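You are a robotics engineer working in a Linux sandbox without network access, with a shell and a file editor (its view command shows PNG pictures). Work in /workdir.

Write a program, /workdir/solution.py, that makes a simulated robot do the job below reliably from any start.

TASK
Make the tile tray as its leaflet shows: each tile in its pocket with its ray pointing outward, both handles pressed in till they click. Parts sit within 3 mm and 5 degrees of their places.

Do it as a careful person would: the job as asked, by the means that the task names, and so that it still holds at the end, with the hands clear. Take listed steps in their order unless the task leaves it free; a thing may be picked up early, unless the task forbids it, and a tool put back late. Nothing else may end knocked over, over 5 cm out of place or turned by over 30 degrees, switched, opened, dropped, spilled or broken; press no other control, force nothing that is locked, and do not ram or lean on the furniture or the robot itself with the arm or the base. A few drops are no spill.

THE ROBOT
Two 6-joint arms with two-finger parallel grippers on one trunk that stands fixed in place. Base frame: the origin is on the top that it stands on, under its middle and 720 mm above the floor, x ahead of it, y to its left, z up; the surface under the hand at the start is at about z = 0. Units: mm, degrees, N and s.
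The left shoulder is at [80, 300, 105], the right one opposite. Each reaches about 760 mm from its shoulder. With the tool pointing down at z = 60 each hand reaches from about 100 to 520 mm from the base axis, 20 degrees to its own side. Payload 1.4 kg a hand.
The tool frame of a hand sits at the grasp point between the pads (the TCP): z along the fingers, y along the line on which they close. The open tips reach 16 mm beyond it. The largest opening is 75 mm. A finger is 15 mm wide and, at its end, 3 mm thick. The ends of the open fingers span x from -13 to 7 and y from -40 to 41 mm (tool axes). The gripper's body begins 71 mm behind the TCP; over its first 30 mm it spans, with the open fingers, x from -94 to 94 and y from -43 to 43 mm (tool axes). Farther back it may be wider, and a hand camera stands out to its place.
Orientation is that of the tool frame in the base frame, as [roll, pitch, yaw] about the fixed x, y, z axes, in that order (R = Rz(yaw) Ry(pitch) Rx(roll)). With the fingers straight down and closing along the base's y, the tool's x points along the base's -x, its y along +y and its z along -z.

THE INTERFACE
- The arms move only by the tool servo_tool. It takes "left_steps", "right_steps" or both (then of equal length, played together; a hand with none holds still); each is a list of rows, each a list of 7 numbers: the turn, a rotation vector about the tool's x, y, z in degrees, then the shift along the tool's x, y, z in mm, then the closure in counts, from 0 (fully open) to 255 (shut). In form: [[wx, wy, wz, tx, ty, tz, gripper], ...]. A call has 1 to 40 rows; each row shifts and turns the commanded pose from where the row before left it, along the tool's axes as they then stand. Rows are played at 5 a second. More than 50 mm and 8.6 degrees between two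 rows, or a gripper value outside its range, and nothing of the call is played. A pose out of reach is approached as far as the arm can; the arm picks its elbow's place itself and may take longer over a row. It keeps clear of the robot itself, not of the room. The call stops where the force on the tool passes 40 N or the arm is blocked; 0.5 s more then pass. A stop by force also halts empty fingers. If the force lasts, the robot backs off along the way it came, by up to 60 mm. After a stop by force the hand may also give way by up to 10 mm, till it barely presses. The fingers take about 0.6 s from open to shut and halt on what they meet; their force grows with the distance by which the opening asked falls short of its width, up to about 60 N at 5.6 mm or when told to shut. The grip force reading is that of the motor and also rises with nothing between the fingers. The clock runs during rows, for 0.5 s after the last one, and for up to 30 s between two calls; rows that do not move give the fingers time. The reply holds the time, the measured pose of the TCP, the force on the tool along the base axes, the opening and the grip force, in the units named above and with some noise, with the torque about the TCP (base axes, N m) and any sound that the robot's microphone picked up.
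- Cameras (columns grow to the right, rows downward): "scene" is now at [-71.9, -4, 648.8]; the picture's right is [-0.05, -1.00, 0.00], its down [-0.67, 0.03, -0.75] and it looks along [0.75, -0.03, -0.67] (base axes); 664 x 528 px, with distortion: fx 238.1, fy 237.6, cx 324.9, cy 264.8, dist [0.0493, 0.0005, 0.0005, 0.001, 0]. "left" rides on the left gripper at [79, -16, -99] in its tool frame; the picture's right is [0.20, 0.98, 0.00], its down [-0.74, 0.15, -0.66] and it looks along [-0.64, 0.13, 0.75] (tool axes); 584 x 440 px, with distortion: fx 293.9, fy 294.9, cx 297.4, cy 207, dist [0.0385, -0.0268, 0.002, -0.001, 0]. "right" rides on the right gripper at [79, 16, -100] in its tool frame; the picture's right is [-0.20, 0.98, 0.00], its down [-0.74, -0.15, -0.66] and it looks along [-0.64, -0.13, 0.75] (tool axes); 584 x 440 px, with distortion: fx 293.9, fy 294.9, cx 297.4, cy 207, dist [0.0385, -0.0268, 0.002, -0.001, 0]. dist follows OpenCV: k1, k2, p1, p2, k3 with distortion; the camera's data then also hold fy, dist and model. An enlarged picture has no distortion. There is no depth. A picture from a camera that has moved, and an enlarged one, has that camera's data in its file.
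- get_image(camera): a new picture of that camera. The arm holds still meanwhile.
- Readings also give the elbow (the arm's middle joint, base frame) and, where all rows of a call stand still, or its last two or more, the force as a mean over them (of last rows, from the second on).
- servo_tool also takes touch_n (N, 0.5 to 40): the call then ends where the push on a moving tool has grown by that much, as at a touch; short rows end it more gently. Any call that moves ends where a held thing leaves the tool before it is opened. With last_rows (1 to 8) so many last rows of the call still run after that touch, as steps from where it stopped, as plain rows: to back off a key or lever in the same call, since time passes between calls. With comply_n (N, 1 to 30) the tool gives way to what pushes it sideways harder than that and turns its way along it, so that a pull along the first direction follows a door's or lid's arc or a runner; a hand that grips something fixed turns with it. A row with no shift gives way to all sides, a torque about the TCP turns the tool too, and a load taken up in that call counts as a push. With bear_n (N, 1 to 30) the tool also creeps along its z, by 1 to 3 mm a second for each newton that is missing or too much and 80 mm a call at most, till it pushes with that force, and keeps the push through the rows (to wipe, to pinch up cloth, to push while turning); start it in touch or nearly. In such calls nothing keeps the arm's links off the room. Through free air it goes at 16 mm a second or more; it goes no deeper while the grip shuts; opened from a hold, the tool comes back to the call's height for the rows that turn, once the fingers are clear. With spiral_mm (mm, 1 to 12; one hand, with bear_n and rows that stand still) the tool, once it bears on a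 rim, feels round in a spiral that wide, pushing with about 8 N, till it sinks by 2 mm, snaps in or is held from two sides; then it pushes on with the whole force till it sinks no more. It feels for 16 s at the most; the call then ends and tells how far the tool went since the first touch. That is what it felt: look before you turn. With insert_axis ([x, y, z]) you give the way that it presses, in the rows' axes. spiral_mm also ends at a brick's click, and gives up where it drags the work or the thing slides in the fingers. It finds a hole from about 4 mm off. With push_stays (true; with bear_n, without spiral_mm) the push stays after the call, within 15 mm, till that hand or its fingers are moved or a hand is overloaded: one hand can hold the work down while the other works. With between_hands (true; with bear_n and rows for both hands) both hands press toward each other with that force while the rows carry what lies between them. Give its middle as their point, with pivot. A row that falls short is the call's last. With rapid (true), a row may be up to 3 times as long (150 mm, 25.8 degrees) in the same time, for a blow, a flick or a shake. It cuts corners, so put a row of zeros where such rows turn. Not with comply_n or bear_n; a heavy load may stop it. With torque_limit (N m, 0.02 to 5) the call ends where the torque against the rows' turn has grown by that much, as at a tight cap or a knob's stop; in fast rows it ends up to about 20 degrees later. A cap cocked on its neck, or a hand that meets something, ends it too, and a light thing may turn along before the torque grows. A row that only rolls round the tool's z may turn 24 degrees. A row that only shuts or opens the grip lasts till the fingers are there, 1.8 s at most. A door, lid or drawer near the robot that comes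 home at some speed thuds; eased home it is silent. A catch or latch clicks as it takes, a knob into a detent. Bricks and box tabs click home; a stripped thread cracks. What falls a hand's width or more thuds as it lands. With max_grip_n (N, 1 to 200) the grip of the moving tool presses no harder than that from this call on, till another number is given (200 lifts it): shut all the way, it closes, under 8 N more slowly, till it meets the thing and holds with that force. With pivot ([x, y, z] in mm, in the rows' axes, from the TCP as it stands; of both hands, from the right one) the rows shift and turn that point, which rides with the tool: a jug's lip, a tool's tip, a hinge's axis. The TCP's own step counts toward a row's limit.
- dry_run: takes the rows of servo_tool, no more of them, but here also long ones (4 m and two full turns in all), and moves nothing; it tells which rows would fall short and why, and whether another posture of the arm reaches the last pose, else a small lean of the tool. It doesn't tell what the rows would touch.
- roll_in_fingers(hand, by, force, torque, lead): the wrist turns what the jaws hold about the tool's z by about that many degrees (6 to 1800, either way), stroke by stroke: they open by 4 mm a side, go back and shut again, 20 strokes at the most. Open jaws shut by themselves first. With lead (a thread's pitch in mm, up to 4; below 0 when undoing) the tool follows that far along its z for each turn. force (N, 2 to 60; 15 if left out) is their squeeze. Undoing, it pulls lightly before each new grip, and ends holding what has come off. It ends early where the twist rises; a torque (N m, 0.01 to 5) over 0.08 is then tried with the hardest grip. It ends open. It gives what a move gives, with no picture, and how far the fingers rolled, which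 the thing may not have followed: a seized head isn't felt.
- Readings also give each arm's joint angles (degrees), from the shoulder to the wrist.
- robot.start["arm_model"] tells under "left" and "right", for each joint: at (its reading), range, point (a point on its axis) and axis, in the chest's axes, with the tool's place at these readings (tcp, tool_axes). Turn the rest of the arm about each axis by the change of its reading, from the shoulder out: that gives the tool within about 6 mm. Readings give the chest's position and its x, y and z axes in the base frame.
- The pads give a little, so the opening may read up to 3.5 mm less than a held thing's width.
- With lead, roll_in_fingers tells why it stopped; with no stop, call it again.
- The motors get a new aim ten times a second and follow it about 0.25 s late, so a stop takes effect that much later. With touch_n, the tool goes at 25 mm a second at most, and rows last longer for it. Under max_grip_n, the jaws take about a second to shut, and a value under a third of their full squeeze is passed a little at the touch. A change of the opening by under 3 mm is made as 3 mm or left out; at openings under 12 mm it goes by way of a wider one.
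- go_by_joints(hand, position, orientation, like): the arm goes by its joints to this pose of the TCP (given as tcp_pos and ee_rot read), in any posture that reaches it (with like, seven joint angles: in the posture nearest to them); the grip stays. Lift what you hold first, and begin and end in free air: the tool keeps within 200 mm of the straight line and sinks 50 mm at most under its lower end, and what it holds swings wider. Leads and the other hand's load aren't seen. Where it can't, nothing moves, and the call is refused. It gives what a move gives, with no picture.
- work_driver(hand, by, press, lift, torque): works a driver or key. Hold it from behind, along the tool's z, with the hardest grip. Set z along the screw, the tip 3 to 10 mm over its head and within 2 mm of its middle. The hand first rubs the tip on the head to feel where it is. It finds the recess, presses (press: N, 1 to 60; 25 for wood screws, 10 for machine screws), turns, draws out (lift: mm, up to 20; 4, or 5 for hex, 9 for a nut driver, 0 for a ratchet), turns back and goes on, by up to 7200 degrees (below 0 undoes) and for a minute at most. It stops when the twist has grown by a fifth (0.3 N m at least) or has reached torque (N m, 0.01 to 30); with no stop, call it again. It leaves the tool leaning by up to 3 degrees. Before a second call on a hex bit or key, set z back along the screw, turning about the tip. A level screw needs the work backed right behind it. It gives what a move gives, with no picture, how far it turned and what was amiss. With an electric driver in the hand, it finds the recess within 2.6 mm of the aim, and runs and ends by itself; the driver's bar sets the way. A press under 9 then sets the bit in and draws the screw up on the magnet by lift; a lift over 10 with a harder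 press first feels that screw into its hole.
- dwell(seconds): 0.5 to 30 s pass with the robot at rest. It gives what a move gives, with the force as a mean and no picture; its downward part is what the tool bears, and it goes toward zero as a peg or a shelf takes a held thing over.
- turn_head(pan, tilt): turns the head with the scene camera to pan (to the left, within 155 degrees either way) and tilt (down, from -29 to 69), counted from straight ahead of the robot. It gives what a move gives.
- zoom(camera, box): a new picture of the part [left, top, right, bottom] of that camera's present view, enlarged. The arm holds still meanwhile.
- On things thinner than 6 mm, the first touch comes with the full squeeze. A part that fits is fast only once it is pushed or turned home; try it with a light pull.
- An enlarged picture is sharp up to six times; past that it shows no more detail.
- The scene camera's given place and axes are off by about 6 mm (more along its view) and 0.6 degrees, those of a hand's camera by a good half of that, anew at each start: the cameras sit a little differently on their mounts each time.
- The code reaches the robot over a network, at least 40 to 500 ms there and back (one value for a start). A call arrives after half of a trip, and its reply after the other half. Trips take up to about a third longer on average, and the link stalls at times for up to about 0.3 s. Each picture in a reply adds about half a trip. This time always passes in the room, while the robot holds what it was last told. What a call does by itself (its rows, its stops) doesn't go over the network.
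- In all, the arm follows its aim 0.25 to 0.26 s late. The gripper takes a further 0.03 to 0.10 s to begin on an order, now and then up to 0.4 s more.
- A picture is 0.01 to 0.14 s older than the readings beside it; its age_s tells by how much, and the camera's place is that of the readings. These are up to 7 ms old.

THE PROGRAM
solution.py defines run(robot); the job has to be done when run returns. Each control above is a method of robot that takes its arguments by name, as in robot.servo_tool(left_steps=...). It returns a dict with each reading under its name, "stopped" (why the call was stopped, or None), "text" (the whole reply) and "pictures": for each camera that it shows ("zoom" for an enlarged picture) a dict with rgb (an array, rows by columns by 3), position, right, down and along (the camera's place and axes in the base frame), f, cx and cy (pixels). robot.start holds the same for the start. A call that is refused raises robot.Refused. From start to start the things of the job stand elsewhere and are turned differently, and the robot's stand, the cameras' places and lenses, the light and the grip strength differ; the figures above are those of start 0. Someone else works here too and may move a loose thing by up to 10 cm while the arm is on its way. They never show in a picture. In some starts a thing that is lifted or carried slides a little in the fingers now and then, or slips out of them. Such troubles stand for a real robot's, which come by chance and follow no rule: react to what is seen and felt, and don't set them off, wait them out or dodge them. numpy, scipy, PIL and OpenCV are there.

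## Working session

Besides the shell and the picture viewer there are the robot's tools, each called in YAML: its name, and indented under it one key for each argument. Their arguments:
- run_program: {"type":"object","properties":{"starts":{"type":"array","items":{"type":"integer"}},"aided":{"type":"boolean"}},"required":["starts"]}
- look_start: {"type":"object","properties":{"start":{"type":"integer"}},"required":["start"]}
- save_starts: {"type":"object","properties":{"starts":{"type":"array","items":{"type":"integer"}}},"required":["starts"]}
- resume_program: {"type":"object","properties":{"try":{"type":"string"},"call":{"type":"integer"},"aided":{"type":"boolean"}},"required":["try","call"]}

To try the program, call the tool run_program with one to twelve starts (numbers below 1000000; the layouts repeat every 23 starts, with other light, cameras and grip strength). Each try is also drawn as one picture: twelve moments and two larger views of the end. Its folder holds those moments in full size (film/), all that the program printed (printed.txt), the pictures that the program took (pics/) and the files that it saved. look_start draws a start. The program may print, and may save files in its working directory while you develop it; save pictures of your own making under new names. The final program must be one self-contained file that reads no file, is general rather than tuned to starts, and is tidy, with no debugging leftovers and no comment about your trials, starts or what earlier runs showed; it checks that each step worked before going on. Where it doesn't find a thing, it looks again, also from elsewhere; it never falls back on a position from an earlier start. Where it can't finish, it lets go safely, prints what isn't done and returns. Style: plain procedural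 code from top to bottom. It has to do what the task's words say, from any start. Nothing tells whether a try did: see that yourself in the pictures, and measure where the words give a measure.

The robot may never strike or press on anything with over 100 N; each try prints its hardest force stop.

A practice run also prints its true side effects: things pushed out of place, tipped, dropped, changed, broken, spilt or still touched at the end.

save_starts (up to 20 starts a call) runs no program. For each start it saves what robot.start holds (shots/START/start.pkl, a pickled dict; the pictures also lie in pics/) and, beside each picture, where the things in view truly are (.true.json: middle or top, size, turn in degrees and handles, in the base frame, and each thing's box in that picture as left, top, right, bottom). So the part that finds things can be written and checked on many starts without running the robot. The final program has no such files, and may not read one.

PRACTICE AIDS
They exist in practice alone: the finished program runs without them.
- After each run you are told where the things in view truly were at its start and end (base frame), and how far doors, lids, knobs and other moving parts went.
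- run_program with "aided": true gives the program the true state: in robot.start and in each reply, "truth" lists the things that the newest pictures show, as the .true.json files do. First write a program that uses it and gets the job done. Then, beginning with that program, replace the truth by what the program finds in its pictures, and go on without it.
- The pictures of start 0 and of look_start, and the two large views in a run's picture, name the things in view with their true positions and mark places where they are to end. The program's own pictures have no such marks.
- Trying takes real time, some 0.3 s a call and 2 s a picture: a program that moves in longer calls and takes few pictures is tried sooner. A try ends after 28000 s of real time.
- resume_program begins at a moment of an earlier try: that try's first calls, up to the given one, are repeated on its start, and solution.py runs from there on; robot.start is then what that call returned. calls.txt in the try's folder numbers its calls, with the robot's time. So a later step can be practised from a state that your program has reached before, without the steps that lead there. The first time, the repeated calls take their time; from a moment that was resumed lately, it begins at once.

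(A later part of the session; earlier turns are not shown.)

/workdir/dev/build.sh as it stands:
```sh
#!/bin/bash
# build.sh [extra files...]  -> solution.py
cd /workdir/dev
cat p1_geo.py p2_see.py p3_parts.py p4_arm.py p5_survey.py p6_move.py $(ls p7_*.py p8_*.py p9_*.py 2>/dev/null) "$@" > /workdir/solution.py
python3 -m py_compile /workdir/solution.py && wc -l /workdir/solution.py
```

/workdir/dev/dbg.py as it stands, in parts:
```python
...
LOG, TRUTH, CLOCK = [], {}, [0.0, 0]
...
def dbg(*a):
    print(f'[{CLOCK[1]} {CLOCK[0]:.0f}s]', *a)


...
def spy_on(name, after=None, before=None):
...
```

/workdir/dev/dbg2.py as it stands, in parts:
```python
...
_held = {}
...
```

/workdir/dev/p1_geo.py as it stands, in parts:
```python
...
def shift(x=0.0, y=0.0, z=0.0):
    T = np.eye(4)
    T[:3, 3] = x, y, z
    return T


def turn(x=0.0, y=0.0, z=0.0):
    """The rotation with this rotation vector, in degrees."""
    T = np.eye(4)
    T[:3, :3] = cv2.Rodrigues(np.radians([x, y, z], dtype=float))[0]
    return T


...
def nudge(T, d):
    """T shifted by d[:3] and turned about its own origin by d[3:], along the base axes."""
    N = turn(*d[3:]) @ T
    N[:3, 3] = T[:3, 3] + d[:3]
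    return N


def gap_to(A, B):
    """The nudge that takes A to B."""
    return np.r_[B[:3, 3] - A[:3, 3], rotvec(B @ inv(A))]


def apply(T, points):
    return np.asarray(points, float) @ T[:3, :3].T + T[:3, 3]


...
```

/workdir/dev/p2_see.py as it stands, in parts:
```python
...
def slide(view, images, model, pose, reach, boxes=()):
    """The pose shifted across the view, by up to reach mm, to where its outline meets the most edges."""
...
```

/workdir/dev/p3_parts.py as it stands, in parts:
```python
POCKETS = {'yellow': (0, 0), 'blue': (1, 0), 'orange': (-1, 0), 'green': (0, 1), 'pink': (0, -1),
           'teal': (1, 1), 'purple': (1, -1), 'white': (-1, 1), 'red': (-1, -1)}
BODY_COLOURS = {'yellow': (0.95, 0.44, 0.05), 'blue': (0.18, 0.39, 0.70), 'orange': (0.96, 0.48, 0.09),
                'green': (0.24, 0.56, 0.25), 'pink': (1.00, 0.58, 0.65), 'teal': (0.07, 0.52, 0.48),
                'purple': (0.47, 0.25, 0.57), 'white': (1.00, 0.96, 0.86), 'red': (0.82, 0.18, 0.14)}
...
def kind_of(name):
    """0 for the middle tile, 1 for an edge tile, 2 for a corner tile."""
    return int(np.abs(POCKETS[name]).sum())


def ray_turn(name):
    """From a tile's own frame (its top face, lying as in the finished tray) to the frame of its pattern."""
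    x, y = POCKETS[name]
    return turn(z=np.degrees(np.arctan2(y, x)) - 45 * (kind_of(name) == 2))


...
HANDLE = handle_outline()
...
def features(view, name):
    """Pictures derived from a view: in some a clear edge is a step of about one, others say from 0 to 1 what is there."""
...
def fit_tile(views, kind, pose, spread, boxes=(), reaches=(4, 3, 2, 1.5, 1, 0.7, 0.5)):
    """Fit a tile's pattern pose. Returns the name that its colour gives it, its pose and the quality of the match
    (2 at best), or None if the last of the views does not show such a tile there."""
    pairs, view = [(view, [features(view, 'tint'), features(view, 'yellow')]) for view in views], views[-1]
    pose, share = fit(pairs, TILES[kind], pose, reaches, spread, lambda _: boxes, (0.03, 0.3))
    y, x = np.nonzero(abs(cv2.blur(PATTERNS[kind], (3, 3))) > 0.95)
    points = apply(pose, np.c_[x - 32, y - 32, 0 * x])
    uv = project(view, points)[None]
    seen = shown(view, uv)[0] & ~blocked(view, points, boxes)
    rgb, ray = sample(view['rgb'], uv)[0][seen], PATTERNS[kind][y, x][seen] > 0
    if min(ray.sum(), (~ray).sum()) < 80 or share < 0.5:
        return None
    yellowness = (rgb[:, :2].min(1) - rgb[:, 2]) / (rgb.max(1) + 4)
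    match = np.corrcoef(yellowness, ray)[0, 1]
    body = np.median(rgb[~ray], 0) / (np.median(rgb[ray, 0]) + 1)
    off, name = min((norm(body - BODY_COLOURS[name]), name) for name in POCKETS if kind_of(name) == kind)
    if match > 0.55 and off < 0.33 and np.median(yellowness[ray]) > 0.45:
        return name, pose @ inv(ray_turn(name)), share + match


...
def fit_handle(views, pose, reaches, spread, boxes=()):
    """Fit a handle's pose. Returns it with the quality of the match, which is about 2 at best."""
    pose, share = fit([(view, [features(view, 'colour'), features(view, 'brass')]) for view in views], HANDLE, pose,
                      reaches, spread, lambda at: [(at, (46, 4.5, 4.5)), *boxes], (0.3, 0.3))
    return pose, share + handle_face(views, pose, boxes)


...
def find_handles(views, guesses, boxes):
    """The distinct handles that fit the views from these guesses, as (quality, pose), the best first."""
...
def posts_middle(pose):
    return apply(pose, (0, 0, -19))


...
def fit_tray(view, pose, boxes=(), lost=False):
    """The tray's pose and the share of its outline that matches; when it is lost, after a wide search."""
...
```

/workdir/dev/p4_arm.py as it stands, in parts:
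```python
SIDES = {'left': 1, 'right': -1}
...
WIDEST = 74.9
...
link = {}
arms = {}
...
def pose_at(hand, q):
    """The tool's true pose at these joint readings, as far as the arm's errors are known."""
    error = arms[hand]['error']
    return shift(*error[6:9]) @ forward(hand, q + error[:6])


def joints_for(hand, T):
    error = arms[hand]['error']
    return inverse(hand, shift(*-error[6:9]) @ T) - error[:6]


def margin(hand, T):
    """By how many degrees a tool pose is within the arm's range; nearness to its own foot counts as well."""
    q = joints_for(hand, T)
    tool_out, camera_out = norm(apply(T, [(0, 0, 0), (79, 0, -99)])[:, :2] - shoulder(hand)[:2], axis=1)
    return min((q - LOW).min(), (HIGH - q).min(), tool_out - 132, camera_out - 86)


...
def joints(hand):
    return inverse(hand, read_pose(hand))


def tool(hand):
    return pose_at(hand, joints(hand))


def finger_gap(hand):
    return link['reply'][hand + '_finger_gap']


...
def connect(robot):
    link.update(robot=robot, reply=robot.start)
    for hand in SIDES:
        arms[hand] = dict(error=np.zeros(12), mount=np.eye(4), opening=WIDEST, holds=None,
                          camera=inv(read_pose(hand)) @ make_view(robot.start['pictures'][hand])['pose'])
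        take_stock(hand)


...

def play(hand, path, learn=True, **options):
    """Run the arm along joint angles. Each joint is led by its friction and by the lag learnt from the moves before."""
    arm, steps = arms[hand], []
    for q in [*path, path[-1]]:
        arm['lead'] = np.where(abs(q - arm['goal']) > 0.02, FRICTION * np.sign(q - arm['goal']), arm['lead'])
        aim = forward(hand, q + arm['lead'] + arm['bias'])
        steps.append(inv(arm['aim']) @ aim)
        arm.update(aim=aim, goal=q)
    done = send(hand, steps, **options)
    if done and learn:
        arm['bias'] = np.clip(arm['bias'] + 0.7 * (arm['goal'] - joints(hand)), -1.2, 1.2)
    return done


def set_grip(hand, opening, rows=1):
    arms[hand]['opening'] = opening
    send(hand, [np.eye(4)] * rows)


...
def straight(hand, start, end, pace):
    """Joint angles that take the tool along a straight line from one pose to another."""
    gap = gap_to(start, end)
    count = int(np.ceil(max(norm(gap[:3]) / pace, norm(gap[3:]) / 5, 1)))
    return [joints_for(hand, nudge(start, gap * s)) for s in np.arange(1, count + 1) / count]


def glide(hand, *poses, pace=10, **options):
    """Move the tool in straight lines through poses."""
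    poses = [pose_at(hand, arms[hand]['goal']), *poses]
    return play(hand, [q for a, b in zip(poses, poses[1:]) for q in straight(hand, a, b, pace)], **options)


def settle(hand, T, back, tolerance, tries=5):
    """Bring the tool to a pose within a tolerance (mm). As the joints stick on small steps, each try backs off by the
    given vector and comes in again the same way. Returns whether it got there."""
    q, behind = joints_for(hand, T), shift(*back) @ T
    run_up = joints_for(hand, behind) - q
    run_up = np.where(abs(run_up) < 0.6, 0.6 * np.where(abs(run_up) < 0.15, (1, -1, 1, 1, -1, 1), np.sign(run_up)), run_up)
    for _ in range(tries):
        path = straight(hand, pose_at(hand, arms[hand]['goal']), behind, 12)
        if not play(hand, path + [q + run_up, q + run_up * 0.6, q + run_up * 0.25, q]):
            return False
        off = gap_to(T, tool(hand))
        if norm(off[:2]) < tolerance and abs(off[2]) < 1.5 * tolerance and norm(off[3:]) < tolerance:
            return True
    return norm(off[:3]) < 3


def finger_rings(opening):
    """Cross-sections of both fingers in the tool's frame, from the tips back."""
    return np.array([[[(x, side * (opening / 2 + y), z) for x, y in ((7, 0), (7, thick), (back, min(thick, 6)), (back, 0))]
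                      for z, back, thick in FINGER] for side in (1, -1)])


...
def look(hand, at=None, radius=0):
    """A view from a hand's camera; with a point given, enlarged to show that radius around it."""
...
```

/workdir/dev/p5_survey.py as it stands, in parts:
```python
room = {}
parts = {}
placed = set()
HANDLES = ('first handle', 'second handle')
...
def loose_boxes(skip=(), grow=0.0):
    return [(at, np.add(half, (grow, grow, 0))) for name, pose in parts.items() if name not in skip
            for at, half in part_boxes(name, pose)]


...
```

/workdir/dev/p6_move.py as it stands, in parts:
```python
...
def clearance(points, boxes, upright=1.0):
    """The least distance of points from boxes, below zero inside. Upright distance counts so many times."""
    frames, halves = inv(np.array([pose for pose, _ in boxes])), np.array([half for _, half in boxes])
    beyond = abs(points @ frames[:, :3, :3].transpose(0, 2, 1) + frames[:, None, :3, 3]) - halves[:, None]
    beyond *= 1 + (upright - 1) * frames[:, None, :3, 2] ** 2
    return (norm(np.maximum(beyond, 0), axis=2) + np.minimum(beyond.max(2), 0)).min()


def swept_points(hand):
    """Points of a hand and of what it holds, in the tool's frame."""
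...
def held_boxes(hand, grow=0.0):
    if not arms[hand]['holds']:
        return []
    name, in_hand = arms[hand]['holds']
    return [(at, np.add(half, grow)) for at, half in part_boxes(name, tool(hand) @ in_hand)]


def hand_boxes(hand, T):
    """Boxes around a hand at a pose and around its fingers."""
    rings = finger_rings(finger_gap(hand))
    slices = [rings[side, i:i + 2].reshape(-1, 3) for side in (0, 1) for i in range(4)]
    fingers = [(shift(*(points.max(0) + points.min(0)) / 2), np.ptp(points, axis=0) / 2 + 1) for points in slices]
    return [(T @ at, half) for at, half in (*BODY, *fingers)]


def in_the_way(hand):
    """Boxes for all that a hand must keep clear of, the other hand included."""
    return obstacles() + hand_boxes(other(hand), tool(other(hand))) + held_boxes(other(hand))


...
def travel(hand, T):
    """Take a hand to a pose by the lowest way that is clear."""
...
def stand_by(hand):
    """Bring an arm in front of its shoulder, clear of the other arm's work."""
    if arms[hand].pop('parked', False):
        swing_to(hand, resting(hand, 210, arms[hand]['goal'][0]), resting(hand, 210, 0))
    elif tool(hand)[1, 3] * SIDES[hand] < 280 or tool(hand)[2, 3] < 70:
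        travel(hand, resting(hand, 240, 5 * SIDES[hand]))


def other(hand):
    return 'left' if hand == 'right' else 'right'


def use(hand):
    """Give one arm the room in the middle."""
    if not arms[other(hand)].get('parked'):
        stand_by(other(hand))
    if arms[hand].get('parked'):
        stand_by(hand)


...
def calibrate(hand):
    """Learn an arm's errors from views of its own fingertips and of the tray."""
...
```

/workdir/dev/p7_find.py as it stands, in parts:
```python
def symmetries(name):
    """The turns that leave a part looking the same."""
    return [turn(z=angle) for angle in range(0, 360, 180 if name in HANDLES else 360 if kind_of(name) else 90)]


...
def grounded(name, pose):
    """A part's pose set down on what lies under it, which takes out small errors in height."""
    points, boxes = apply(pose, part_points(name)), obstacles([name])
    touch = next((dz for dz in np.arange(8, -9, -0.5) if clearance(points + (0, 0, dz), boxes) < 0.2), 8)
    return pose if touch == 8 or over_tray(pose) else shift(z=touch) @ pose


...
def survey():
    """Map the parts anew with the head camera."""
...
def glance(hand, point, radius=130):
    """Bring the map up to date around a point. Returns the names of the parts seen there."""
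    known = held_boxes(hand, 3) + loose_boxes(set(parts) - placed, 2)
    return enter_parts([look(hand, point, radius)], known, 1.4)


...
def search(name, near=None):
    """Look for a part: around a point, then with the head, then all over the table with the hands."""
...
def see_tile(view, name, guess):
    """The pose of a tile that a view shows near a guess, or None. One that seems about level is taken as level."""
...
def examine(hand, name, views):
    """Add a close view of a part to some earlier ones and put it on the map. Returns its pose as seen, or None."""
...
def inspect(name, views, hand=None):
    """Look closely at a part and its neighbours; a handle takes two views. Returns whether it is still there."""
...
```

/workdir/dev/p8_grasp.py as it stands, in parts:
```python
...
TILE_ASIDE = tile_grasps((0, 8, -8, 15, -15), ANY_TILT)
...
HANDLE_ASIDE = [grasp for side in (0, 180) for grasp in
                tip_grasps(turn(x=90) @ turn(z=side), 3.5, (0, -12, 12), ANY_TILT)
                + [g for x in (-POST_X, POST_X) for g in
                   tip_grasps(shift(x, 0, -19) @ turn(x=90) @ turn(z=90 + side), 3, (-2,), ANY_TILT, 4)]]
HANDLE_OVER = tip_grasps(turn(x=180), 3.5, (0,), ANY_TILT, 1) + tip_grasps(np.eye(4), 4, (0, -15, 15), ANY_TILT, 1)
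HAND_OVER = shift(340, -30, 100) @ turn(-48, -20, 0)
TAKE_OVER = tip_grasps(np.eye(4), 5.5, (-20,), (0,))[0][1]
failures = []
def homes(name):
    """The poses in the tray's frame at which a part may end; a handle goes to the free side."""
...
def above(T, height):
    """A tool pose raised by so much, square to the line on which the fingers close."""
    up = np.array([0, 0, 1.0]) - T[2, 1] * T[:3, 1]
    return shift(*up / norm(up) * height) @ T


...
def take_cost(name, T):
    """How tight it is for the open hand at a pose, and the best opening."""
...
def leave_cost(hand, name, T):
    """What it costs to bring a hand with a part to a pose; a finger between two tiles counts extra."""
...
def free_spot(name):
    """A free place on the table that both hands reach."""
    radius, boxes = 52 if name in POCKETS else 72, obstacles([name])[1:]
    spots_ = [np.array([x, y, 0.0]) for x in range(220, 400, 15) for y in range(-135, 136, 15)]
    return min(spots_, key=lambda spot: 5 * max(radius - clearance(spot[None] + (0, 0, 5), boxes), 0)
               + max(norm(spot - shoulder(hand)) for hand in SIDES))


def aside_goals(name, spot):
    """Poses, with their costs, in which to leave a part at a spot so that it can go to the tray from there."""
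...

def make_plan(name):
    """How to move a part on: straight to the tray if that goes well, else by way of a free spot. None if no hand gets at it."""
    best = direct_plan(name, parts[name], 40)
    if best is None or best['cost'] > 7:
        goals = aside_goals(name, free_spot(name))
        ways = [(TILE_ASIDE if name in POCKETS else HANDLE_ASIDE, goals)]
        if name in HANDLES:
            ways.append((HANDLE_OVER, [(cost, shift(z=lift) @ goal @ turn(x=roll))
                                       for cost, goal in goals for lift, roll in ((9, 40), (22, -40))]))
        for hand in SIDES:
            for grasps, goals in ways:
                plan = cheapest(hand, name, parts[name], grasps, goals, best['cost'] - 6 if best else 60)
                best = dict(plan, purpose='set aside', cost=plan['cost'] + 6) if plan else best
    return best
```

run_program:
  starts: [3,26,50]
  aided: true

```text
start 3: the program ran to its end; ended at 425 s after 189 calls; force stops 0; side effects: none; picture: runs/014_start3/film.png
truly, at the start (base frame, mm): teal tile middle [211.0, 509.0, 15.0], turned 170.0 degrees; blue tile middle [357.0, 497.0, 15.0], turned -17.0 degrees; purple tile middle [279.0, -393.0, 15.0], turned 166.0 degrees; green tile middle [334.0, -303.0, 15.0], turned 21.0 degrees; yellow tile middle [451.0, 446.0, 15.0], turned 149.0 degrees; pink tile middle [431.0, -336.0, 15.0], turned -67.0 degrees; white tile middle [331.0, 408.0, 15.0], turned 163.0 degrees; orange tile middle [400.0, -212.0, 15.0], turned 13.0 degrees; red tile middle [226.0, 377.0, 15.0], turned 12.0 degrees; tray handle middle [353.0, 44.0, 6.0], turned 91.0 degrees; tray handle middle [422.0, 185.0, 16.0], turned -82.0 degrees; tile parts board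 middle [321.0, -327.0, 5.0], turned -94.0 degrees; tile work board middle [305.0, 295.0, 11.0], turned -90.0 degrees; tray frame middle [260.0, 197.0, 17.0], turned -90.0 degrees; tile tray leaflet middle [597.0, 62.0, 133.0], turned -90.0 degrees
truly, at the end (base frame, mm): teal tile middle [211.0, 509.0, 15.0], turned 170.0 degrees; blue tile middle [357.0, 497.0, 15.0], turned -17.0 degrees; purple tile middle [279.0, -393.0, 15.0], turned 166.0 degrees; green tile middle [334.0, -303.0, 15.0], turned 21.0 degrees; yellow tile middle [451.0, 446.0, 15.0], turned 149.0 degrees; pink tile middle [431.0, -336.0, 15.0], turned -67.0 degrees; white tile middle [331.0, 408.0, 15.0], turned 163.0 degrees; orange tile middle [400.0, -212.0, 15.0], turned 13.0 degrees; red tile middle [226.0, 377.0, 15.0], turned 12.0 degrees; tray handle middle [353.0, 44.0, 6.0], turned 91.0 degrees; tray handle middle [422.0, 185.0, 16.0], turned -82.0 degrees; tray frame middle [260.0, 197.0, 17.0], turned -90.0 degrees; tile parts board middle [321.0, -327.0, 5.0], turned -94.0 degrees; tile work board middle [305.0, 295.0, 11.0], turned -90.0 degrees; tile tray leaflet middle [597.0, 62.0, 133.0], turned -90.0 degrees
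A 9 [0.98 0.69 1.11 0.84 0.71 1.21 0.58 0.35 1.01] [1.1 0.7 2. ]
B 9 [0.7  0.55 0.89 0.82 0.67 0.83 0.88 0.39 1.67] [1.9 0.7 3.5]
C 9 [0.94 0.63 1.66 1.12 0.55 1.12 0.76 0.6  0.81] [1.4 1.1 1.4]
D 9 [0.9  0.96 1.12 0.57 0.55 0.96 0.54 0.48 0.43] [1.2 0.9 0.8]
E 9 [0.73 0.42 1.27 1.   0.56 1.48 0.64 0.51 1.2 ] [1.1 0.8 2.3]

start 26: the program ran to its end; ended at 410 s after 189 calls; force stops 0; side effects: none; picture: runs/014_start26/film.png
truly, at the start (base frame, mm): teal tile middle [211.0, 509.0, 15.0], turned 170.0 degrees; blue tile middle [357.0, 497.0, 15.0], turned -17.0 degrees; purple tile middle [279.0, -393.0, 15.0], turned 166.0 degrees; green tile middle [334.0, -303.0, 15.0], turned 21.0 degrees; yellow tile middle [451.0, 446.0, 15.0], turned 149.0 degrees; pink tile middle [431.0, -336.0, 15.0], turned -67.0 degrees; white tile middle [331.0, 408.0, 15.0], turned 163.0 degrees; orange tile middle [400.0, -212.0, 15.0], turned 13.0 degrees; red tile middle [226.0, 377.0, 15.0], turned 12.0 degrees; tray handle middle [353.0, 44.0, 6.0], turned 91.0 degrees; tray handle middle [422.0, 185.0, 16.0], turned -82.0 degrees; tile parts board middle [321.0, -327.0, 5.0], turned -94.0 degrees; tile work board middle [305.0, 295.0, 11.0], turned -90.0 degrees; tray frame middle [260.0, 197.0, 17.0], turned -90.0 degrees; tile tray leaflet middle [597.0, 62.0, 133.0], turned -90.0 degrees
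truly, at the end (base frame, mm): teal tile middle [211.0, 509.0, 15.0], turned 170.0 degrees; blue tile middle [357.0, 497.0, 15.0], turned -17.0 degrees; purple tile middle [279.0, -393.0, 15.0], turned 166.0 degrees; green tile middle [334.0, -303.0, 15.0], turned 21.0 degrees; yellow tile middle [451.0, 446.0, 15.0], turned 149.0 degrees; pink tile middle [431.0, -336.0, 15.0], turned -67.0 degrees; white tile middle [331.0, 408.0, 15.0], turned 163.0 degrees; orange tile middle [400.0, -212.0, 15.0], turned 13.0 degrees; red tile middle [226.0, 377.0, 15.0], turned 12.0 degrees; tray handle middle [353.0, 44.0, 6.0], turned 91.0 degrees; tray handle middle [422.0, 185.0, 16.0], turned -82.0 degrees; tray frame middle [260.0, 197.0, 17.0], turned -90.0 degrees; tile parts board middle [321.0, -327.0, 5.0], turned -94.0 degrees; tile work board middle [305.0, 295.0, 11.0], turned -90.0 degrees; tile tray leaflet middle [597.0, 62.0, 133.0], turned -90.0 degrees
A 9 [0.59 0.44 0.92 0.76 0.59 0.77 0.45 0.23 0.8 ] [1.  0.5 1.6]
B 9 [0.74 0.39 0.4  0.9  0.59 1.13 0.79 0.29 1.19] [1.5 0.5 2.2]
C 9 [0.77 0.5  1.   0.92 0.52 1.01 0.59 0.45 0.72] [1.2 0.9 1.3]
D 9 [1.02 0.67 1.04 0.83 0.64 1.3  0.54 0.44 0.38] [1.  0.8 0.8]
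E 9 [0.94 0.56 0.59 0.96 0.5  0.86 0.44 0.51 0.89] [0.8 0.8 2.1]

start 50: the program ran to its end; ended at 396 s after 189 calls; force stops 0; side effects: none; picture: runs/014_start50/film.png
truly, at the start (base frame, mm): teal tile middle [224.0, 582.0, 12.0], turned 5.0 degrees; blue tile middle [384.0, 579.0, 13.0], turned -154.0 degrees; purple tile middle [463.0, -233.0, 15.0], turned -171.0 degrees; green tile middle [284.0, -245.0, 15.0], turned 143.0 degrees; yellow tile middle [516.0, 513.0, 13.0], turned -104.0 degrees; pink tile middle [390.0, -160.0, 15.0], turned 60.0 degrees; white tile middle [365.0, 445.0, 15.0], turned 3.0 degrees; orange tile middle [461.0, -153.0, 15.0], turned 82.0 degrees; red tile middle [276.0, 430.0, 15.0], turned -18.0 degrees; tray handle middle [452.0, 191.0, 23.0], turned -125.0 degrees; tray handle middle [399.0, 26.0, 6.0], turned -148.0 degrees; tile parts board middle [343.0, -253.0, 5.0], turned -100.0 degrees; tile work board middle [355.0, 345.0, 11.0], turned -90.0 degrees; tray frame middle [310.0, 247.0, 17.0], turned -90.0 degrees; order tray middle [430.0, 980.0, 195.0], turned -90.0 degrees
truly, at the end (base frame, mm): teal tile middle [224.0, 582.0, 12.0], turned 5.0 degrees; blue tile middle [384.0, 579.0, 13.0], turned -154.0 degrees; purple tile middle [463.0, -233.0, 15.0], turned -171.0 degrees; green tile middle [284.0, -245.0, 15.0], turned 143.0 degrees; pink tile middle [390.0, -160.0, 15.0], turned 60.0 degrees; white tile middle [365.0, 445.0, 15.0], turned 3.0 degrees; orange tile middle [461.0, -153.0, 15.0], turned 82.0 degrees; red tile middle [276.0, 430.0, 15.0], turned -18.0 degrees; tray handle middle [452.0, 191.0, 23.0], turned -125.0 degrees; tray handle middle [399.0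, 26.0, 6.0], turned -148.0 degrees; tray frame middle [310.0, 247.0, 17.0], turned -90.0 degrees; tile parts board middle [343.0, -253.0, 5.0], turned -100.0 degrees; tile work board middle [355.0, 345.0, 11.0], turned -90.0 degrees; tile tray leaflet middle [647.0, 97.0, 133.0], turned -90.0 degrees
A 9 [0.58 0.64 1.6  1.18 0.91 1.42 0.72 0.52 1.21] [1.3 0.9 2.4]
B 9 [0.93 0.47 0.89 0.71 0.35 1.12 0.93 0.5  1.99] [1.9 0.9 4.3]
C 9 [0.94 0.82 1.69 0.94 0.76 1.63 0.44 0.6  0.8 ] [0.8 1.4 1.4]
D 9 [1.22 0.82 2.12 1.05 0.98 1.24 1.06 0.57 1.05] [2.2 0.9 1.8]
E 9 [0.71 1.02 1.23 0.94 1.03 1.72 0.86 0.58 1.27] [1.6 1.  2.9]
```

```bash
cd /workdir
python3 - <<'E'
p='/workdir/dev/p3_parts.py'
s=open(p).read()
s=s.replace('''    off, name = min((norm(body - BODY_COLOURS[name]), name) for name in POCKETS if kind_of(name) == kind)
    if match > 0.55 and off < 0.33 and np.median(yellowness[ray]) > 0.45:
''','''    off, name = min((norm(body / np.clip(norm(body) / norm(colour), 0.7, 1.5) - colour), name)
                    for name, colour in BODY_COLOURS.items() if kind_of(name) == kind)
    if match > 0.55 and off < 0.26 and np.median(yellowness[ray]) > 0.45:
''')
open(p,'w').write(s)

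p='/workdir/dev/p4_arm.py'
s=open(p).read()
s=s.replace("def play(hand, path, learn=True, **options):","def play(hand, path, learn=0.6, **options):")
s=s.replace('''    if done and learn:
        arm['bias'] = np.clip(arm['bias'] + 0.7 * (arm['goal'] - joints(hand)), -1.2, 1.2)
''','''    arm['bias'] = np.clip(arm['bias'] + learn * (arm['goal'] - joints(hand)), -1.2, 1.2)
''')
a=s.index("def settle(");b=s.index("def finger_rings")
s=s[:a]+'''def settle(hand, T, tolerance, back=(0, 0, 14)):
    """Bring the tool to a pose within a tolerance (mm). As the joints stick on small steps, each try backs off by the
    given vector and comes in again the same way. Returns whether it got there."""
    q, behind = joints_for(hand, T), shift(*back) @ T
    run_up = joints_for(hand, behind) - q
    run_up = np.maximum(abs(run_up), 1.2) * np.where(abs(run_up) < 0.15, (1, -1, 1, 1, -1, 1), np.sign(run_up))
    for learn in (0.8, 0.6, 0.5, 0.4, 0.4, 0.4, 0.4, 0.4):
        path = straight(hand, pose_at(hand, arms[hand]['goal']), behind, 12)
        if not play(hand, path + [q + run_up * share for share in (1, 0.65, 0.3, 0)], learn):
            return False
        off = gap_to(T, tool(hand))
        if norm(off[:2]) < tolerance and abs(off[2]) < 1.5 and norm(off[3:]) < max(tolerance, 0.8):
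            return True
    return norm(off[:3]) < 3


'''+s[b:]
open(p,'w').write(s)
E
cat > dev/p9_work.py <<'E'


def holding(hand):
    """Whether the fingers stand as wide as the part that they should hold."""
    low, high = (42, 50) if arms[hand]['holds'][0] in POCKETS else (4, 14.5)
    return low < finger_gap(hand) < high


def grip(hand, name, pose, grasp):
    """Shut the fingers on a part at a pose; the pads square it up to the grasp. Returns whether they hold it."""
    off = gap_to(inv(grasp), inv(tool(hand)) @ pose)
    arms[hand]['holds'] = name, nudge(inv(grasp), off * (1, 0, 1, 0, 1, 0))
    set_grip(hand, 0)
    return holding(hand)


def let_go(hand, opening):
    """Open the fingers and draw them away upwards."""
    name, in_hand = arms[hand]['holds']
    parts[name], arms[hand]['holds'] = tool(hand) @ in_hand, None
    set_grip(hand, opening)
    glide(hand, above(tool(hand), 12), pace=4, learn=0)
    glide(hand, above(tool(hand), 30))


def move_in(hand, T):
    """Take the open fingers the last way to a grasp. Returns whether nothing held them back."""
    for _ in range(3):
        if not glide(hand, T, pace=4):
            return False
        short = apply(inv(tool(hand)), T[:3, 3])[2]
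        if short < 1.3:
            break
    return short < 2.5


def pick(name, plan, views):
    """Take a part up as planned, after a last look at it. Returns whether the hand holds it."""
    hand, planned = plan['hand'], plan['start'] @ plan['grasp']
    use(hand)
    parts[name], arms[hand]['opening'] = plan['start'], plan['opening']
    if not (travel(hand, above(planned, 45)) and glide(hand, above(planned, 26))):
        return False
    seen = examine(hand, name, views)
    if seen is None:
        return False
    T, tight = seen @ plan['grasp'], take_cost(name, parts[name] @ plan['grasp'])[0]
    if (abs(gap_to(planned, T)) > 14).any() or margin(hand, T) < 1 or tight > plan['cost'] + 6:
        return False
    plan['goal'] = shift(z=seen[2, 3] - parts[name][2, 3]) @ plan['goal']
    settle(hand, above(T, 12), 1.5 if tight < 1 else 0.7)
    if not move_in(hand, T):
        failures.append(T)
        glide(hand, above(T, 45))
        return False
    if not grip(hand, name, seen, plan['grasp']):
        failures.append(T)
        let_go(hand, plan['opening'])
        return False
    del parts[name]
    return glide(hand, above(T, 20), above(T, 45)) and holding(hand)


def set_aside(hand, goal):
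    """Put the held part down at a pose, or beside it if that place is no longer free."""
    name, in_hand = arms[hand]['holds']
    if not travel(hand, above(goal @ inv(in_hand), 45)):
        return
    spot = free_spot(name)
    glance(hand, spot)
    T = shift(*free_spot(name) - spot) @ goal @ inv(in_hand)
    if holding(hand) and travel(hand, above(T, 14)) and glide(hand, shift(z=-1) @ T, pace=4, learn=0):
        let_go(hand, 62 if name in POCKETS else 28)
        parts[name] = grounded(name, parts[name])


def unload(hand):
    """Leave a hand empty. What it still holds is put down at a free spot; what has slipped out is noted below it."""
    for _ in range(3):
        if arms[hand]['holds'] and holding(hand):
            name, in_hand = arms[hand]['holds']
            use(hand)
            goals = [*aside_goals(name, free_spot(name))]
            goals += tipping(goals) if name in HANDLES else []
            set_aside(hand, min(goals, key=lambda goal: goal[0] + leave_cost(hand, name, goal[1] @ inv(in_hand)))[1])
    if arms[hand]['holds']:
        name, in_hand = arms[hand]['holds']
        parts[name], arms[hand]['holds'] = tool(hand) @ in_hand, None
        parts[name][2, 3] = 18
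        set_grip(hand, WIDEST)


def see_tray(hand, point, radius):
    """A view around a point and the tray's pose in it, which is None if it does not show."""
    view = look(hand, point, radius)
    boxes = loose_boxes(grow=2.5) + held_boxes('left', 2.5) + hand_boxes(other(hand), tool(other(hand)))
    seen, share = fit_tray(view, room['tray'], boxes)
    if share < 0.65:
        seen, share = fit_tray(view, room['tray'], boxes, lost=True)
    return view, seen if share > 0.5 else None


def line_up(home, measure, height):
    """Bring the part in the left hand exactly above its home, by so much. Returns the tool's pose for the home, or None."""
    for tolerance in (0, 0.6, 0.7, 0.8, 1.0, 1.2):
        tray = measure() if holding('left') else None
        if tray is None:
            return None
        T = tray @ home @ inv(arms['left']['holds'][1])
        off = gap_to(shift(z=height) @ tray @ home, tool('left') @ arms['left']['holds'][1])
        if norm(off[:2]) < tolerance and norm(off[3:]) < 1.4 * tolerance and abs(off[2]) < 2:
            return T
        if margin('left', T) < 1 or not settle('left', shift(z=height) @ T, 0.55):
            return None


def carry_over(home, height):
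    return travel('left', shift(z=height) @ room['tray'] @ home @ inv(arms['left']['holds'][1]))


def measure_tile():
    """Find out how the tile sits in the left hand. Returns the tray's pose as that hand sees it, or None."""
    name, in_hand = arms['left']['holds']
    view = look('left', apply(tool('left'), in_hand[:3, 3]), 45)
    view['pose'] = inv(tool('left')) @ view['pose']
    found = fit_tile([view], kind_of(name), in_hand @ ray_turn(name), (4, 1, 4, 0.7, 6, 1))
    if found and found[0] == name:
        arms['left']['holds'] = name, found[1]
        return see_tray('left', room['tray'][:3, 3], 150)[1]


def tile_in_place(name):
    """Whether the left hand, from where it is, sees a tile lying in its pocket."""
    home = homes(name)[0]
    view, tray = see_tray('left', (room['tray'] @ home)[:3, 3], 110)
    seen = None if tray is None else see_tile(look('left', (tray @ home)[:3, 3], 45), name, tray @ home)
    if seen is None:
        return False
    off = gap_to(tray @ home, seen)
    parts[name] = room['tray'] @ inv(tray) @ seen
    return norm(off[:2]) < 2.4 and abs(off[2]) < 1.5 and norm(off[3:5]) < 3 and abs(off[5]) < 3.5


def lay_tile(name):
    """Lay the tile that the left hand holds into its pocket, a little off the square outer walls. Returns whether it is in."""
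    home = shift(*np.multiply(POCKETS[name], -0.6)) @ homes(name)[0]
    T = line_up(home, measure_tile, 8) if carry_over(home, 24) else None
    if T is None or not glide('left', shift(z=1) @ T, pace=4, learn=0):
        return False
    let_go('left', 50.5)
    return tile_in_place(name)


def hand_over(name):
    """Pass a handle from the right hand to the left one. Returns whether the left one holds it."""
    in_hand = arms['right']['holds'][1]
    if not (travel('right', HAND_OVER @ inv(in_hand)) and holding('right')):
        return False
    stand_by('left')
    pose, views, arms['left']['opening'] = tool('right') @ in_hand, [], 40
    for back in (80, 40):
        if not travel('left', pose @ TAKE_OVER @ shift(z=-back)):
            return False
        views.append(look('left', posts_middle(pose), 80))
        boxes = hand_boxes('right', pose @ inv(in_hand))
        images = [features(views[-1], 'colour'), features(views[-1], 'brass')]
        found = find_handles(views, [pose, slide(views[-1], images, HANDLE, pose, 12, boxes)], boxes)
        if not found or not holding('right'):
            return False
        pose = found[0][1]
    T = pose @ TAKE_OVER
    away = -T[:3, 2]
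    taken = settle('left', shift(*away * 16) @ T, 1.2, away * 14) and move_in('left', T) and grip('left', name, pose, TAKE_OVER)
    giver = 'right' if taken else 'left'
    arms[giver]['holds'] = None
    set_grip(giver, 30)
    glide(giver, tool(giver) @ shift(z=-20), tool(giver) @ shift(z=-55), pace=8)
    return taken and holding('left')


def watch(point):
    """Turn the right hand's camera on a point from the side. Returns whether it got there."""
    points, boxes = swept_points('right'), in_the_way('right')
    for far in range(170, 400, 30):
        T = shift(*point[:2], 75) @ shift(y=-far) @ turn(z=90) @ turn(y=168)
        if margin('right', T) > 6 and clearance(apply(T, points), boxes) > 22:
            return travel('right', T)
    return False


def measure_handle():
    """Find out how the handle sits in the left hand, with the right one watching from the side. Returns the tray's pose
    as the left hand sees it, or None."""
    name, in_hand = arms['left']['holds']
    pose = tool('left') @ in_hand
    views = [look('left', posts_middle(pose), 60)]
    _, tray = see_tray('left', room['tray'][:3, 3], 150)
    side, side_tray = see_tray('right', apply(pose, (0, 0, -30)), 85)
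    if tray is None:
        return None
    if side_tray is not None:
        views.append(dict(side, pose=tray @ inv(side_tray) @ side['pose']))
    views = [dict(view, pose=inv(tool('left')) @ view['pose']) for view in views]
    seen, quality = fit_handle(views, in_hand, (4, 3, 2, 1.5, 1, 0.7, 0.5), (4, 1, 4, 1, 6, 1), hand_boxes('left', np.eye(4)))
    if quality > 1.0:
        arms['left']['holds'] = name, seen
        return tray


def press_handle(name):
    """Put the handle that the left hand holds into its holes and press it home. Returns whether it is in."""
    in_hand = arms['left']['holds'][1]
    home = min((home @ same for home in homes(name) for same in symmetries(name)),
               key=lambda home: leave_cost('left', name, room['tray'] @ home @ inv(in_hand)) - home[1, 3] / 200)
    stand_by('right')
    if not (carry_over(home, 26) and watch((room['tray'] @ home)[:3, 3])):
        return False
    T = line_up(home, measure_handle, 11)
    if T is None:
        return False
    return press_test(T)


def fit_part(name):
    """Get one part into its place, starting over as often as something goes amiss. Returns whether it is there."""
    failures.clear()
    for _ in range(10):
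        views = []
        if name not in parts or not inspect(name, views):
            search(name, parts[name][:3, 3] if name in parts else None)
            continue
        plan = make_plan(name)
        if plan and pick(name, plan, views):
            if plan['purpose'] == 'set aside':
                set_aside(plan['hand'], plan['goal'])
            elif lay_tile(name) if name in POCKETS else (plan['hand'] == 'left' or hand_over(name)) and press_handle(name):
                placed.add(name)
                return True
        for hand in SIDES:
            unload(hand)
    return False


def run(robot):
    connect(robot)
    survey()
    for hand in SIDES:
        calibrate(hand)
    for name in (*sorted(POCKETS, key=kind_of), *HANDLES):
        if not fit_part(name):
            print('not done:', name)
E
python3 - <<'E'
p='/workdir/dev/p8_grasp.py'
s=open(p).read()
s=s.replace('''        ways = [(TILE_ASIDE if name in POCKETS else HANDLE_ASIDE, goals)]
        if name in HANDLES:
            ways.append((HANDLE_OVER, [(cost, shift(z=lift) @ goal @ turn(x=roll))
                                       for cost, goal in goals for lift, roll in ((9, 40), (22, -40))]))
''','''        ways = [(TILE_ASIDE, goals)] if name in POCKETS else [(HANDLE_ASIDE, goals), (HANDLE_OVER, tipping(goals))]
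''')
s=s.replace('''def make_plan(name):''','''def tipping(goals):
    """Leaning poses from which a handle that is let go falls over into lying ones."""
    return [(cost, shift(z=lift) @ goal @ turn(x=roll)) for cost, goal in goals for lift, roll in ((9, 40), (22, -40))]


def make_plan(name):''')
open(p,'w').write(s)
E
cat >> dev/dbg2.py <<'E'


def handle_truth():
    return [(t['centre'], t['yaw'], t['tilt']) for t in TRUTH['handles'] if CLOCK[1] - t['call'] < 3]


spy_on('measure_handle', lambda r: dbg('  measure', None if r is None else gap_to(room['tray'], r), 'slid', gap_to(_held['h'], arms['left']['holds'][1]),
                                       'at', None if r is None else gap_to(np.eye(4), inv(r) @ tool('left') @ arms['left']['holds'][1] @ shift(z=-15)), 'true', handle_truth()[-2:], TRUTH['tray frame']['centre']),
       lambda: _held.update(h=arms['left']['holds'][1]))
spy_on('hand_over', lambda r, name: dbg('  hand_over', r))
spy_on('unload', before=lambda hand: arms[hand]['holds'] and dbg('UNLOAD', hand, arms[hand]['holds'][0], finger_gap(hand)))
spy_on('move_in', lambda r, hand, T: r or dbg('  move_in failed', gap_to(T, tool(hand))))
E
cat > dev/x3.py <<'E'


def press_test(T):
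    for z in (5, 1, -3, -7, -11, -15, -19, -23):
        ok = glide('left', shift(z=z) @ T, pace=4, learn=0)
        r = link['reply']
        dbg('press', z, gap_to(T, tool('left')), r['left_wrist_force'], r['left_finger_gap'])
        if 'click' in r['text'] or not ok:
            print(r['text'])
            break
    glide('left', T, pace=4, learn=0)
    let_go('left', 30)
    look('left')
    dbg(handle_truth())
    return True


def run(robot):
    connect(robot)
    survey()
    for hand in SIDES:
        calibrate(hand)
    for name in HANDLES:
        if not fit_part(name):
            print('not done:', name)
E
dev/build.sh x3.py dbg.py dbg2.py
```

```text
1652 /workdir/solution.py
```

run_program:
  starts: [3,1]
  aided: true

```text
start 3: the program ran to its end; ended at 289 s after 140 calls; force stops 0; side effects: none; picture: runs/015_start3/film.png
truly, at the start (base frame, mm): teal tile middle [211.0, 509.0, 15.0], turned 170.0 degrees; blue tile middle [357.0, 497.0, 15.0], turned -17.0 degrees; purple tile middle [279.0, -393.0, 15.0], turned 166.0 degrees; green tile middle [334.0, -303.0, 15.0], turned 21.0 degrees; yellow tile middle [451.0, 446.0, 15.0], turned 149.0 degrees; pink tile middle [431.0, -336.0, 15.0], turned -67.0 degrees; white tile middle [331.0, 408.0, 15.0], turned 163.0 degrees; orange tile middle [400.0, -212.0, 15.0], turned 13.0 degrees; red tile middle [226.0, 377.0, 15.0], turned 12.0 degrees; tray handle middle [353.0, 44.0, 6.0], turned 91.0 degrees; tray handle middle [422.0, 185.0, 16.0], turned -82.0 degrees; tile parts board middle [321.0, -327.0, 5.0], turned -94.0 degrees; tile work board middle [305.0, 295.0, 11.0], turned -90.0 degrees; tray frame middle [260.0, 197.0, 17.0], turned -90.0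 degrees; tile tray leaflet middle [597.0, 62.0, 133.0], turned -90.0 degrees
truly, at the end (base frame, mm): teal tile middle [211.0, 509.0, 15.0], turned 170.0 degrees; blue tile middle [357.0, 497.0, 15.0], turned -17.0 degrees; purple tile middle [279.0, -393.0, 15.0], turned 166.0 degrees; green tile middle [334.0, -303.0, 15.0], turned 21.0 degrees; yellow tile middle [451.0, 446.0, 15.0], turned 149.0 degrees; pink tile middle [431.0, -336.0, 15.0], turned -67.0 degrees; white tile middle [331.0, 408.0, 15.0], turned 163.0 degrees; orange tile middle [400.0, -212.0, 15.0], turned 13.0 degrees; red tile middle [226.0, 377.0, 15.0], turned 12.0 degrees; tray handle middle [353.0, 44.0, 6.0], turned 91.0 degrees; tray handle middle [422.0, 185.0, 16.0], turned -82.0 degrees; tile parts board middle [321.0, -327.0, 5.0], turned -94.0 degrees; tile work board middle [305.0, 295.0, 11.0], turned -90.0 degrees; tray frame middle [260.0, 197.0, 17.0], turned -90.0 degrees; tile tray leaflet middle [597.0, 62.0, 133.0], turned -90.0 degrees
irst handle [-2.1 -2.3  2.9 -0.4  1.4]
[85 181s]   examine left first handle [-2.  -1.3  3.7  0.2 -2.2]
[85 181s] plan first handle [359.3  24.7   6.3] yaw -179 tilt 88 None
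[88 186s]   examine left first handle [-2.  -2.   3.  -0.4  1.1]
[90 191s]   examine left first handle [-1.9 -1.1  3.9  0.3 -2.1]
[90 191s] plan first handle [359.5  24.9   6.5] yaw -179 tilt 88 None
not done: first handle
[93 195s]   examine left second handle [ 0.3 -0.5  1.5  1.3  0.9]
[95 201s]   examine left second handle [ 0.4 -1.1  0.4  1.4  1.4]
[95 201s] plan second handle [427.9 195.7  16.5] yaw -171 tilt 91 None
[98 205s]   examine left second handle [-0.1 -2.6  1.7  1.   0.7]
[100 210s]   examine left second handle [-0.3 -1.9  2.4  1.6 -0.7]
[100 210s] plan second handle [427.3 194.9  16.1] yaw -170 tilt 89 None
[103 215s]   examine left second handle [ 0.3 -2.3  1.7  1.2 -0.1]
[105 220s]   examine left second handle [ 0.1 -1.6  2.4  1.3 -1.6]
[105 220s] plan second handle [427.7 195.2  16.3] yaw -171 tilt 88 None
[108 225s]   examine left second handle [-0.  -2.2  1.4  1.1  0.4]
[110 230s]   examine left second handle [-0.1 -1.6  2.4  1.3 -0.3]
[110 230s] plan second handle [427.4 195.2  16. ] yaw -171 tilt 90 None
[113 235s]   examine left second handle [-0.  -2.3  1.3  1.1  0.2]
[115 240s]   examine left second handle [-0.1 -1.8  2.2  1.3 -0. ]
[115 240s] plan second handle [427.4 195.   16.2] yaw -171 tilt 90 None
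[118 244s]   examine left second handle [-0.1 -2.2  1.5  1.1  0.2]
[120 249s]   examine left second handle [-0.2 -1.7  2.   1.4 -1. ]
[120 249s] plan second handle [427.3 195.1  15.7] yaw -171 tilt 89 None
[123 254s]   examine left second handle [ 0.  -2.3  2.1  0.9  0.8]
[125 259s]   examine left second handle [-0.1 -1.8  2.2  1.5 -1. ]
[125 259s] plan second handle [427.5 194.9  16. ] yaw -171 tilt 89 None
[128 264s]   examine left second handle [-0.3 -2.   1.8  0.9  1. ]
[130 269s]   examine left second handle [-0.4 -1.7  2.6  1.4  0.6]
[130 269s] plan second handle [427.2 195.1  16.4] yaw -171 tilt 91 None
[133 274s]   examine left second handle [-0.3 -2.3  2.   0.8  1.4]
[135 279s]   examine left second handle [-0.4 -1.7  2.7  1.6  0.5]
[135 279s] plan second handle [427.1 195.1  16.6] yaw -170 tilt 90 None
[138 284s]   examine left second handle [-0.  -2.1  1.8  1.   0.3]
[140 288s]   examine left second handle [-0.2 -1.6  2.3  1.3 -1.4]
[140 288s] plan second handle [427.4 195.2  16.2] yaw -171 tilt 89 None
not done: second handle
[140 288s] end; cpu 29

start 1: the program ran to its end; ended at 277 s after 150 calls; force stops 0; side effects: none; picture: runs/015_start1/film.png
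truly, at the start (base frame, mm): teal tile middle [463.0, 465.0, 15.0], turned 99.0 degrees; purple tile middle [281.0, -464.0, 15.0], turned -105.0 degrees; green tile middle [366.0, -292.0, 15.0], turned 86.0 degrees; yellow tile middle [386.0, 480.0, 12.0], turned -178.0 degrees; pink tile middle [240.0, -182.0, 5.0], turned 172.0 degrees; white tile middle [466.0, 376.0, 15.0], turned -106.0 degrees; orange tile middle [371.0, -420.0, 15.0], turned 164.0 degrees; red tile middle [344.0, 319.0, 15.0], turned -14.0 degrees; tray handle middle [470.0, 230.0, 33.0], turned 0.0 degrees; tray handle middle [485.0, 46.0, 16.0], turned -27.0 degrees; tile work board middle [355.0, 245.0, 11.0], turned -90.0 degrees; tile parts board middle [391.0, -385.0, 5.0], turned -89.0 degrees; tray frame middle [310.0, 147.0, 17.0], turned -90.0 degrees; tile tray leaflet middle [640.0, 10.0, 133.0], turned -90.0 degrees
truly, at the end (base frame, mm): teal tile middle [463.0, 465.0, 15.0], turned 99.0 degrees; blue tile middle [243.0, 473.0, 14.0], turned -162.0 degrees; purple tile middle [281.0, -464.0, 15.0], turned -105.0 degrees; green tile middle [366.0, -292.0, 15.0], turned 86.0 degrees; yellow tile middle [386.0, 480.0, 12.0], turned -179.0 degrees; pink tile middle [240.0, -182.0, 5.0], turned 172.0 degrees; white tile middle [466.0, 376.0, 15.0], turned -106.0 degrees; orange tile middle [371.0, -420.0, 15.0], turned 164.0 degrees; red tile middle [344.0, 319.0, 15.0], turned -14.0 degrees; tray handle middle [310.0, 246.0, 36.0], turned -91.0 degrees; tray handle middle [485.0, 46.0, 16.0], turned -26.0 degrees; tile tray leaflet middle [640.0, 10.0, 133.0], turned -90.0 degrees; tile parts board middle [391.0, -385.0, 5.0], turned -89.0 degrees; tray frame middle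 [310.0, 148.0, 17.0], turned -90.0 degrees; tile work board middle [355.0, 245.0, 11.0], turned -90.0 degrees
0.5 -0.4 -0.1 -0.2 -0.3] [3.1, -1.8, 10.9] 10.8
[92 163s] press -15 [-0.  -0.5 -0.6 -0.1 -0.2 -0.2] [4.0, -0.3, 14.8] 10.8
[93 165s] press -19 [ 0.  -0.5 -0.7 -0.1 -0.3 -0.2] [3.3, -0.4, 17.3] 10.8
[94 166s] press -23 [-0.1 -0.6 -0.7 -0.1 -0.4 -0.2] [2.6, -0.3, 19.1] 10.8
[95 168s]   let go; lag [-0.8  0.4  0.2  0.  -0.3 -0.1]
[99 172s] [([310.0, 246.0, 36.0], -91.0, 0), ([485.0, 46.0, 16.0], -26.0, 90)]
[103 180s]   examine left second handle [-0.6 -2.4  2.7 -4.2 -0.2]
[105 186s]   examine left second handle [ -4.4   0.3   4.2  -6.2 -11. ]
[105 186s] plan second handle [495.1  40.5  29.1] yaw 58 tilt 79 None
[108 190s]   examine left second handle [-0.4 -2.   2.7 -4.2  0.3]
[110 196s]   examine left second handle [-1.9 -0.9  2.7 -5.  -0.3]
[110 196s] plan second handle [498.   39.4  16.3] yaw 59 tilt 90 None
[113 200s]   examine left second handle [-0.4 -2.3  2.4 -4.8  1.1]
[115 206s]   examine left second handle [-3.9  0.1  4.2 -5.9 -8.2]
[115 206s] plan second handle [495.7  40.3  27.3] yaw 58 tilt 82 None
[118 211s]   examine left second handle [-0.2 -2.   2.8 -4.1  0.1]
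[120 216s]   examine left second handle [-1.4 -1.   2.7 -5.1 -1.1]
[120 216s] plan second handle [498.5  39.3  16.9] yaw 59 tilt 89 None
[123 221s]   examine left second handle [-0.4 -2.   2.4 -4.4  1. ]
[125 226s]   examine left second handle [-2.2 -0.8  2.6 -5.  -2.3]
[125 226s] plan second handle [497.6  39.5  17.2] yaw 59 tilt 88 None
[128 231s]   examine left second handle [-1.1 -2.1  2.7 -4.3  0.1]
[130 236s]   examine left second handle [-3.6 -0.   3.9 -5.8 -6.8]
[130 236s] plan second handle [496.1  40.2  19.7] yaw 58 tilt 83 None
[133 241s]   examine left second handle [-0.9 -1.8  2.9 -4.1 -0.1]
[135 246s]   examine left second handle [-2.9 -0.3  3.3 -5.7 -7.1]
[135 246s] plan second handle [496.8  39.9  19.6] yaw 58 tilt 83 None
[138 251s]   examine left second handle [-0.8 -1.8  2.6 -4.2  0.3]
[140 257s]   examine left second handle [-3.  -0.2  3.2 -5.5 -6.1]
[140 257s] plan second handle [496.7  40.1  19.3] yaw 59 tilt 84 None
[143 261s]   examine left second handle [-0.9 -1.8  2.7 -4.1  0. ]
[145 266s]   examine left second handle [-3.3 -0.1  3.5 -5.6 -8. ]
[145 266s] plan second handle [496.4  40.2  20.1] yaw 58 tilt 82 None
[148 271s]   examine left second handle [-1.  -1.8  2.7 -4.3  0.3]
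[150 277s]   examine left second handle [-2.1 -0.8  2.9 -5.2 -4.3]
[150 277s] plan second handle [497.7  39.5  18. ] yaw 59 tilt 86 None
not done: second handle
[150 277s] end; cpu 24
```

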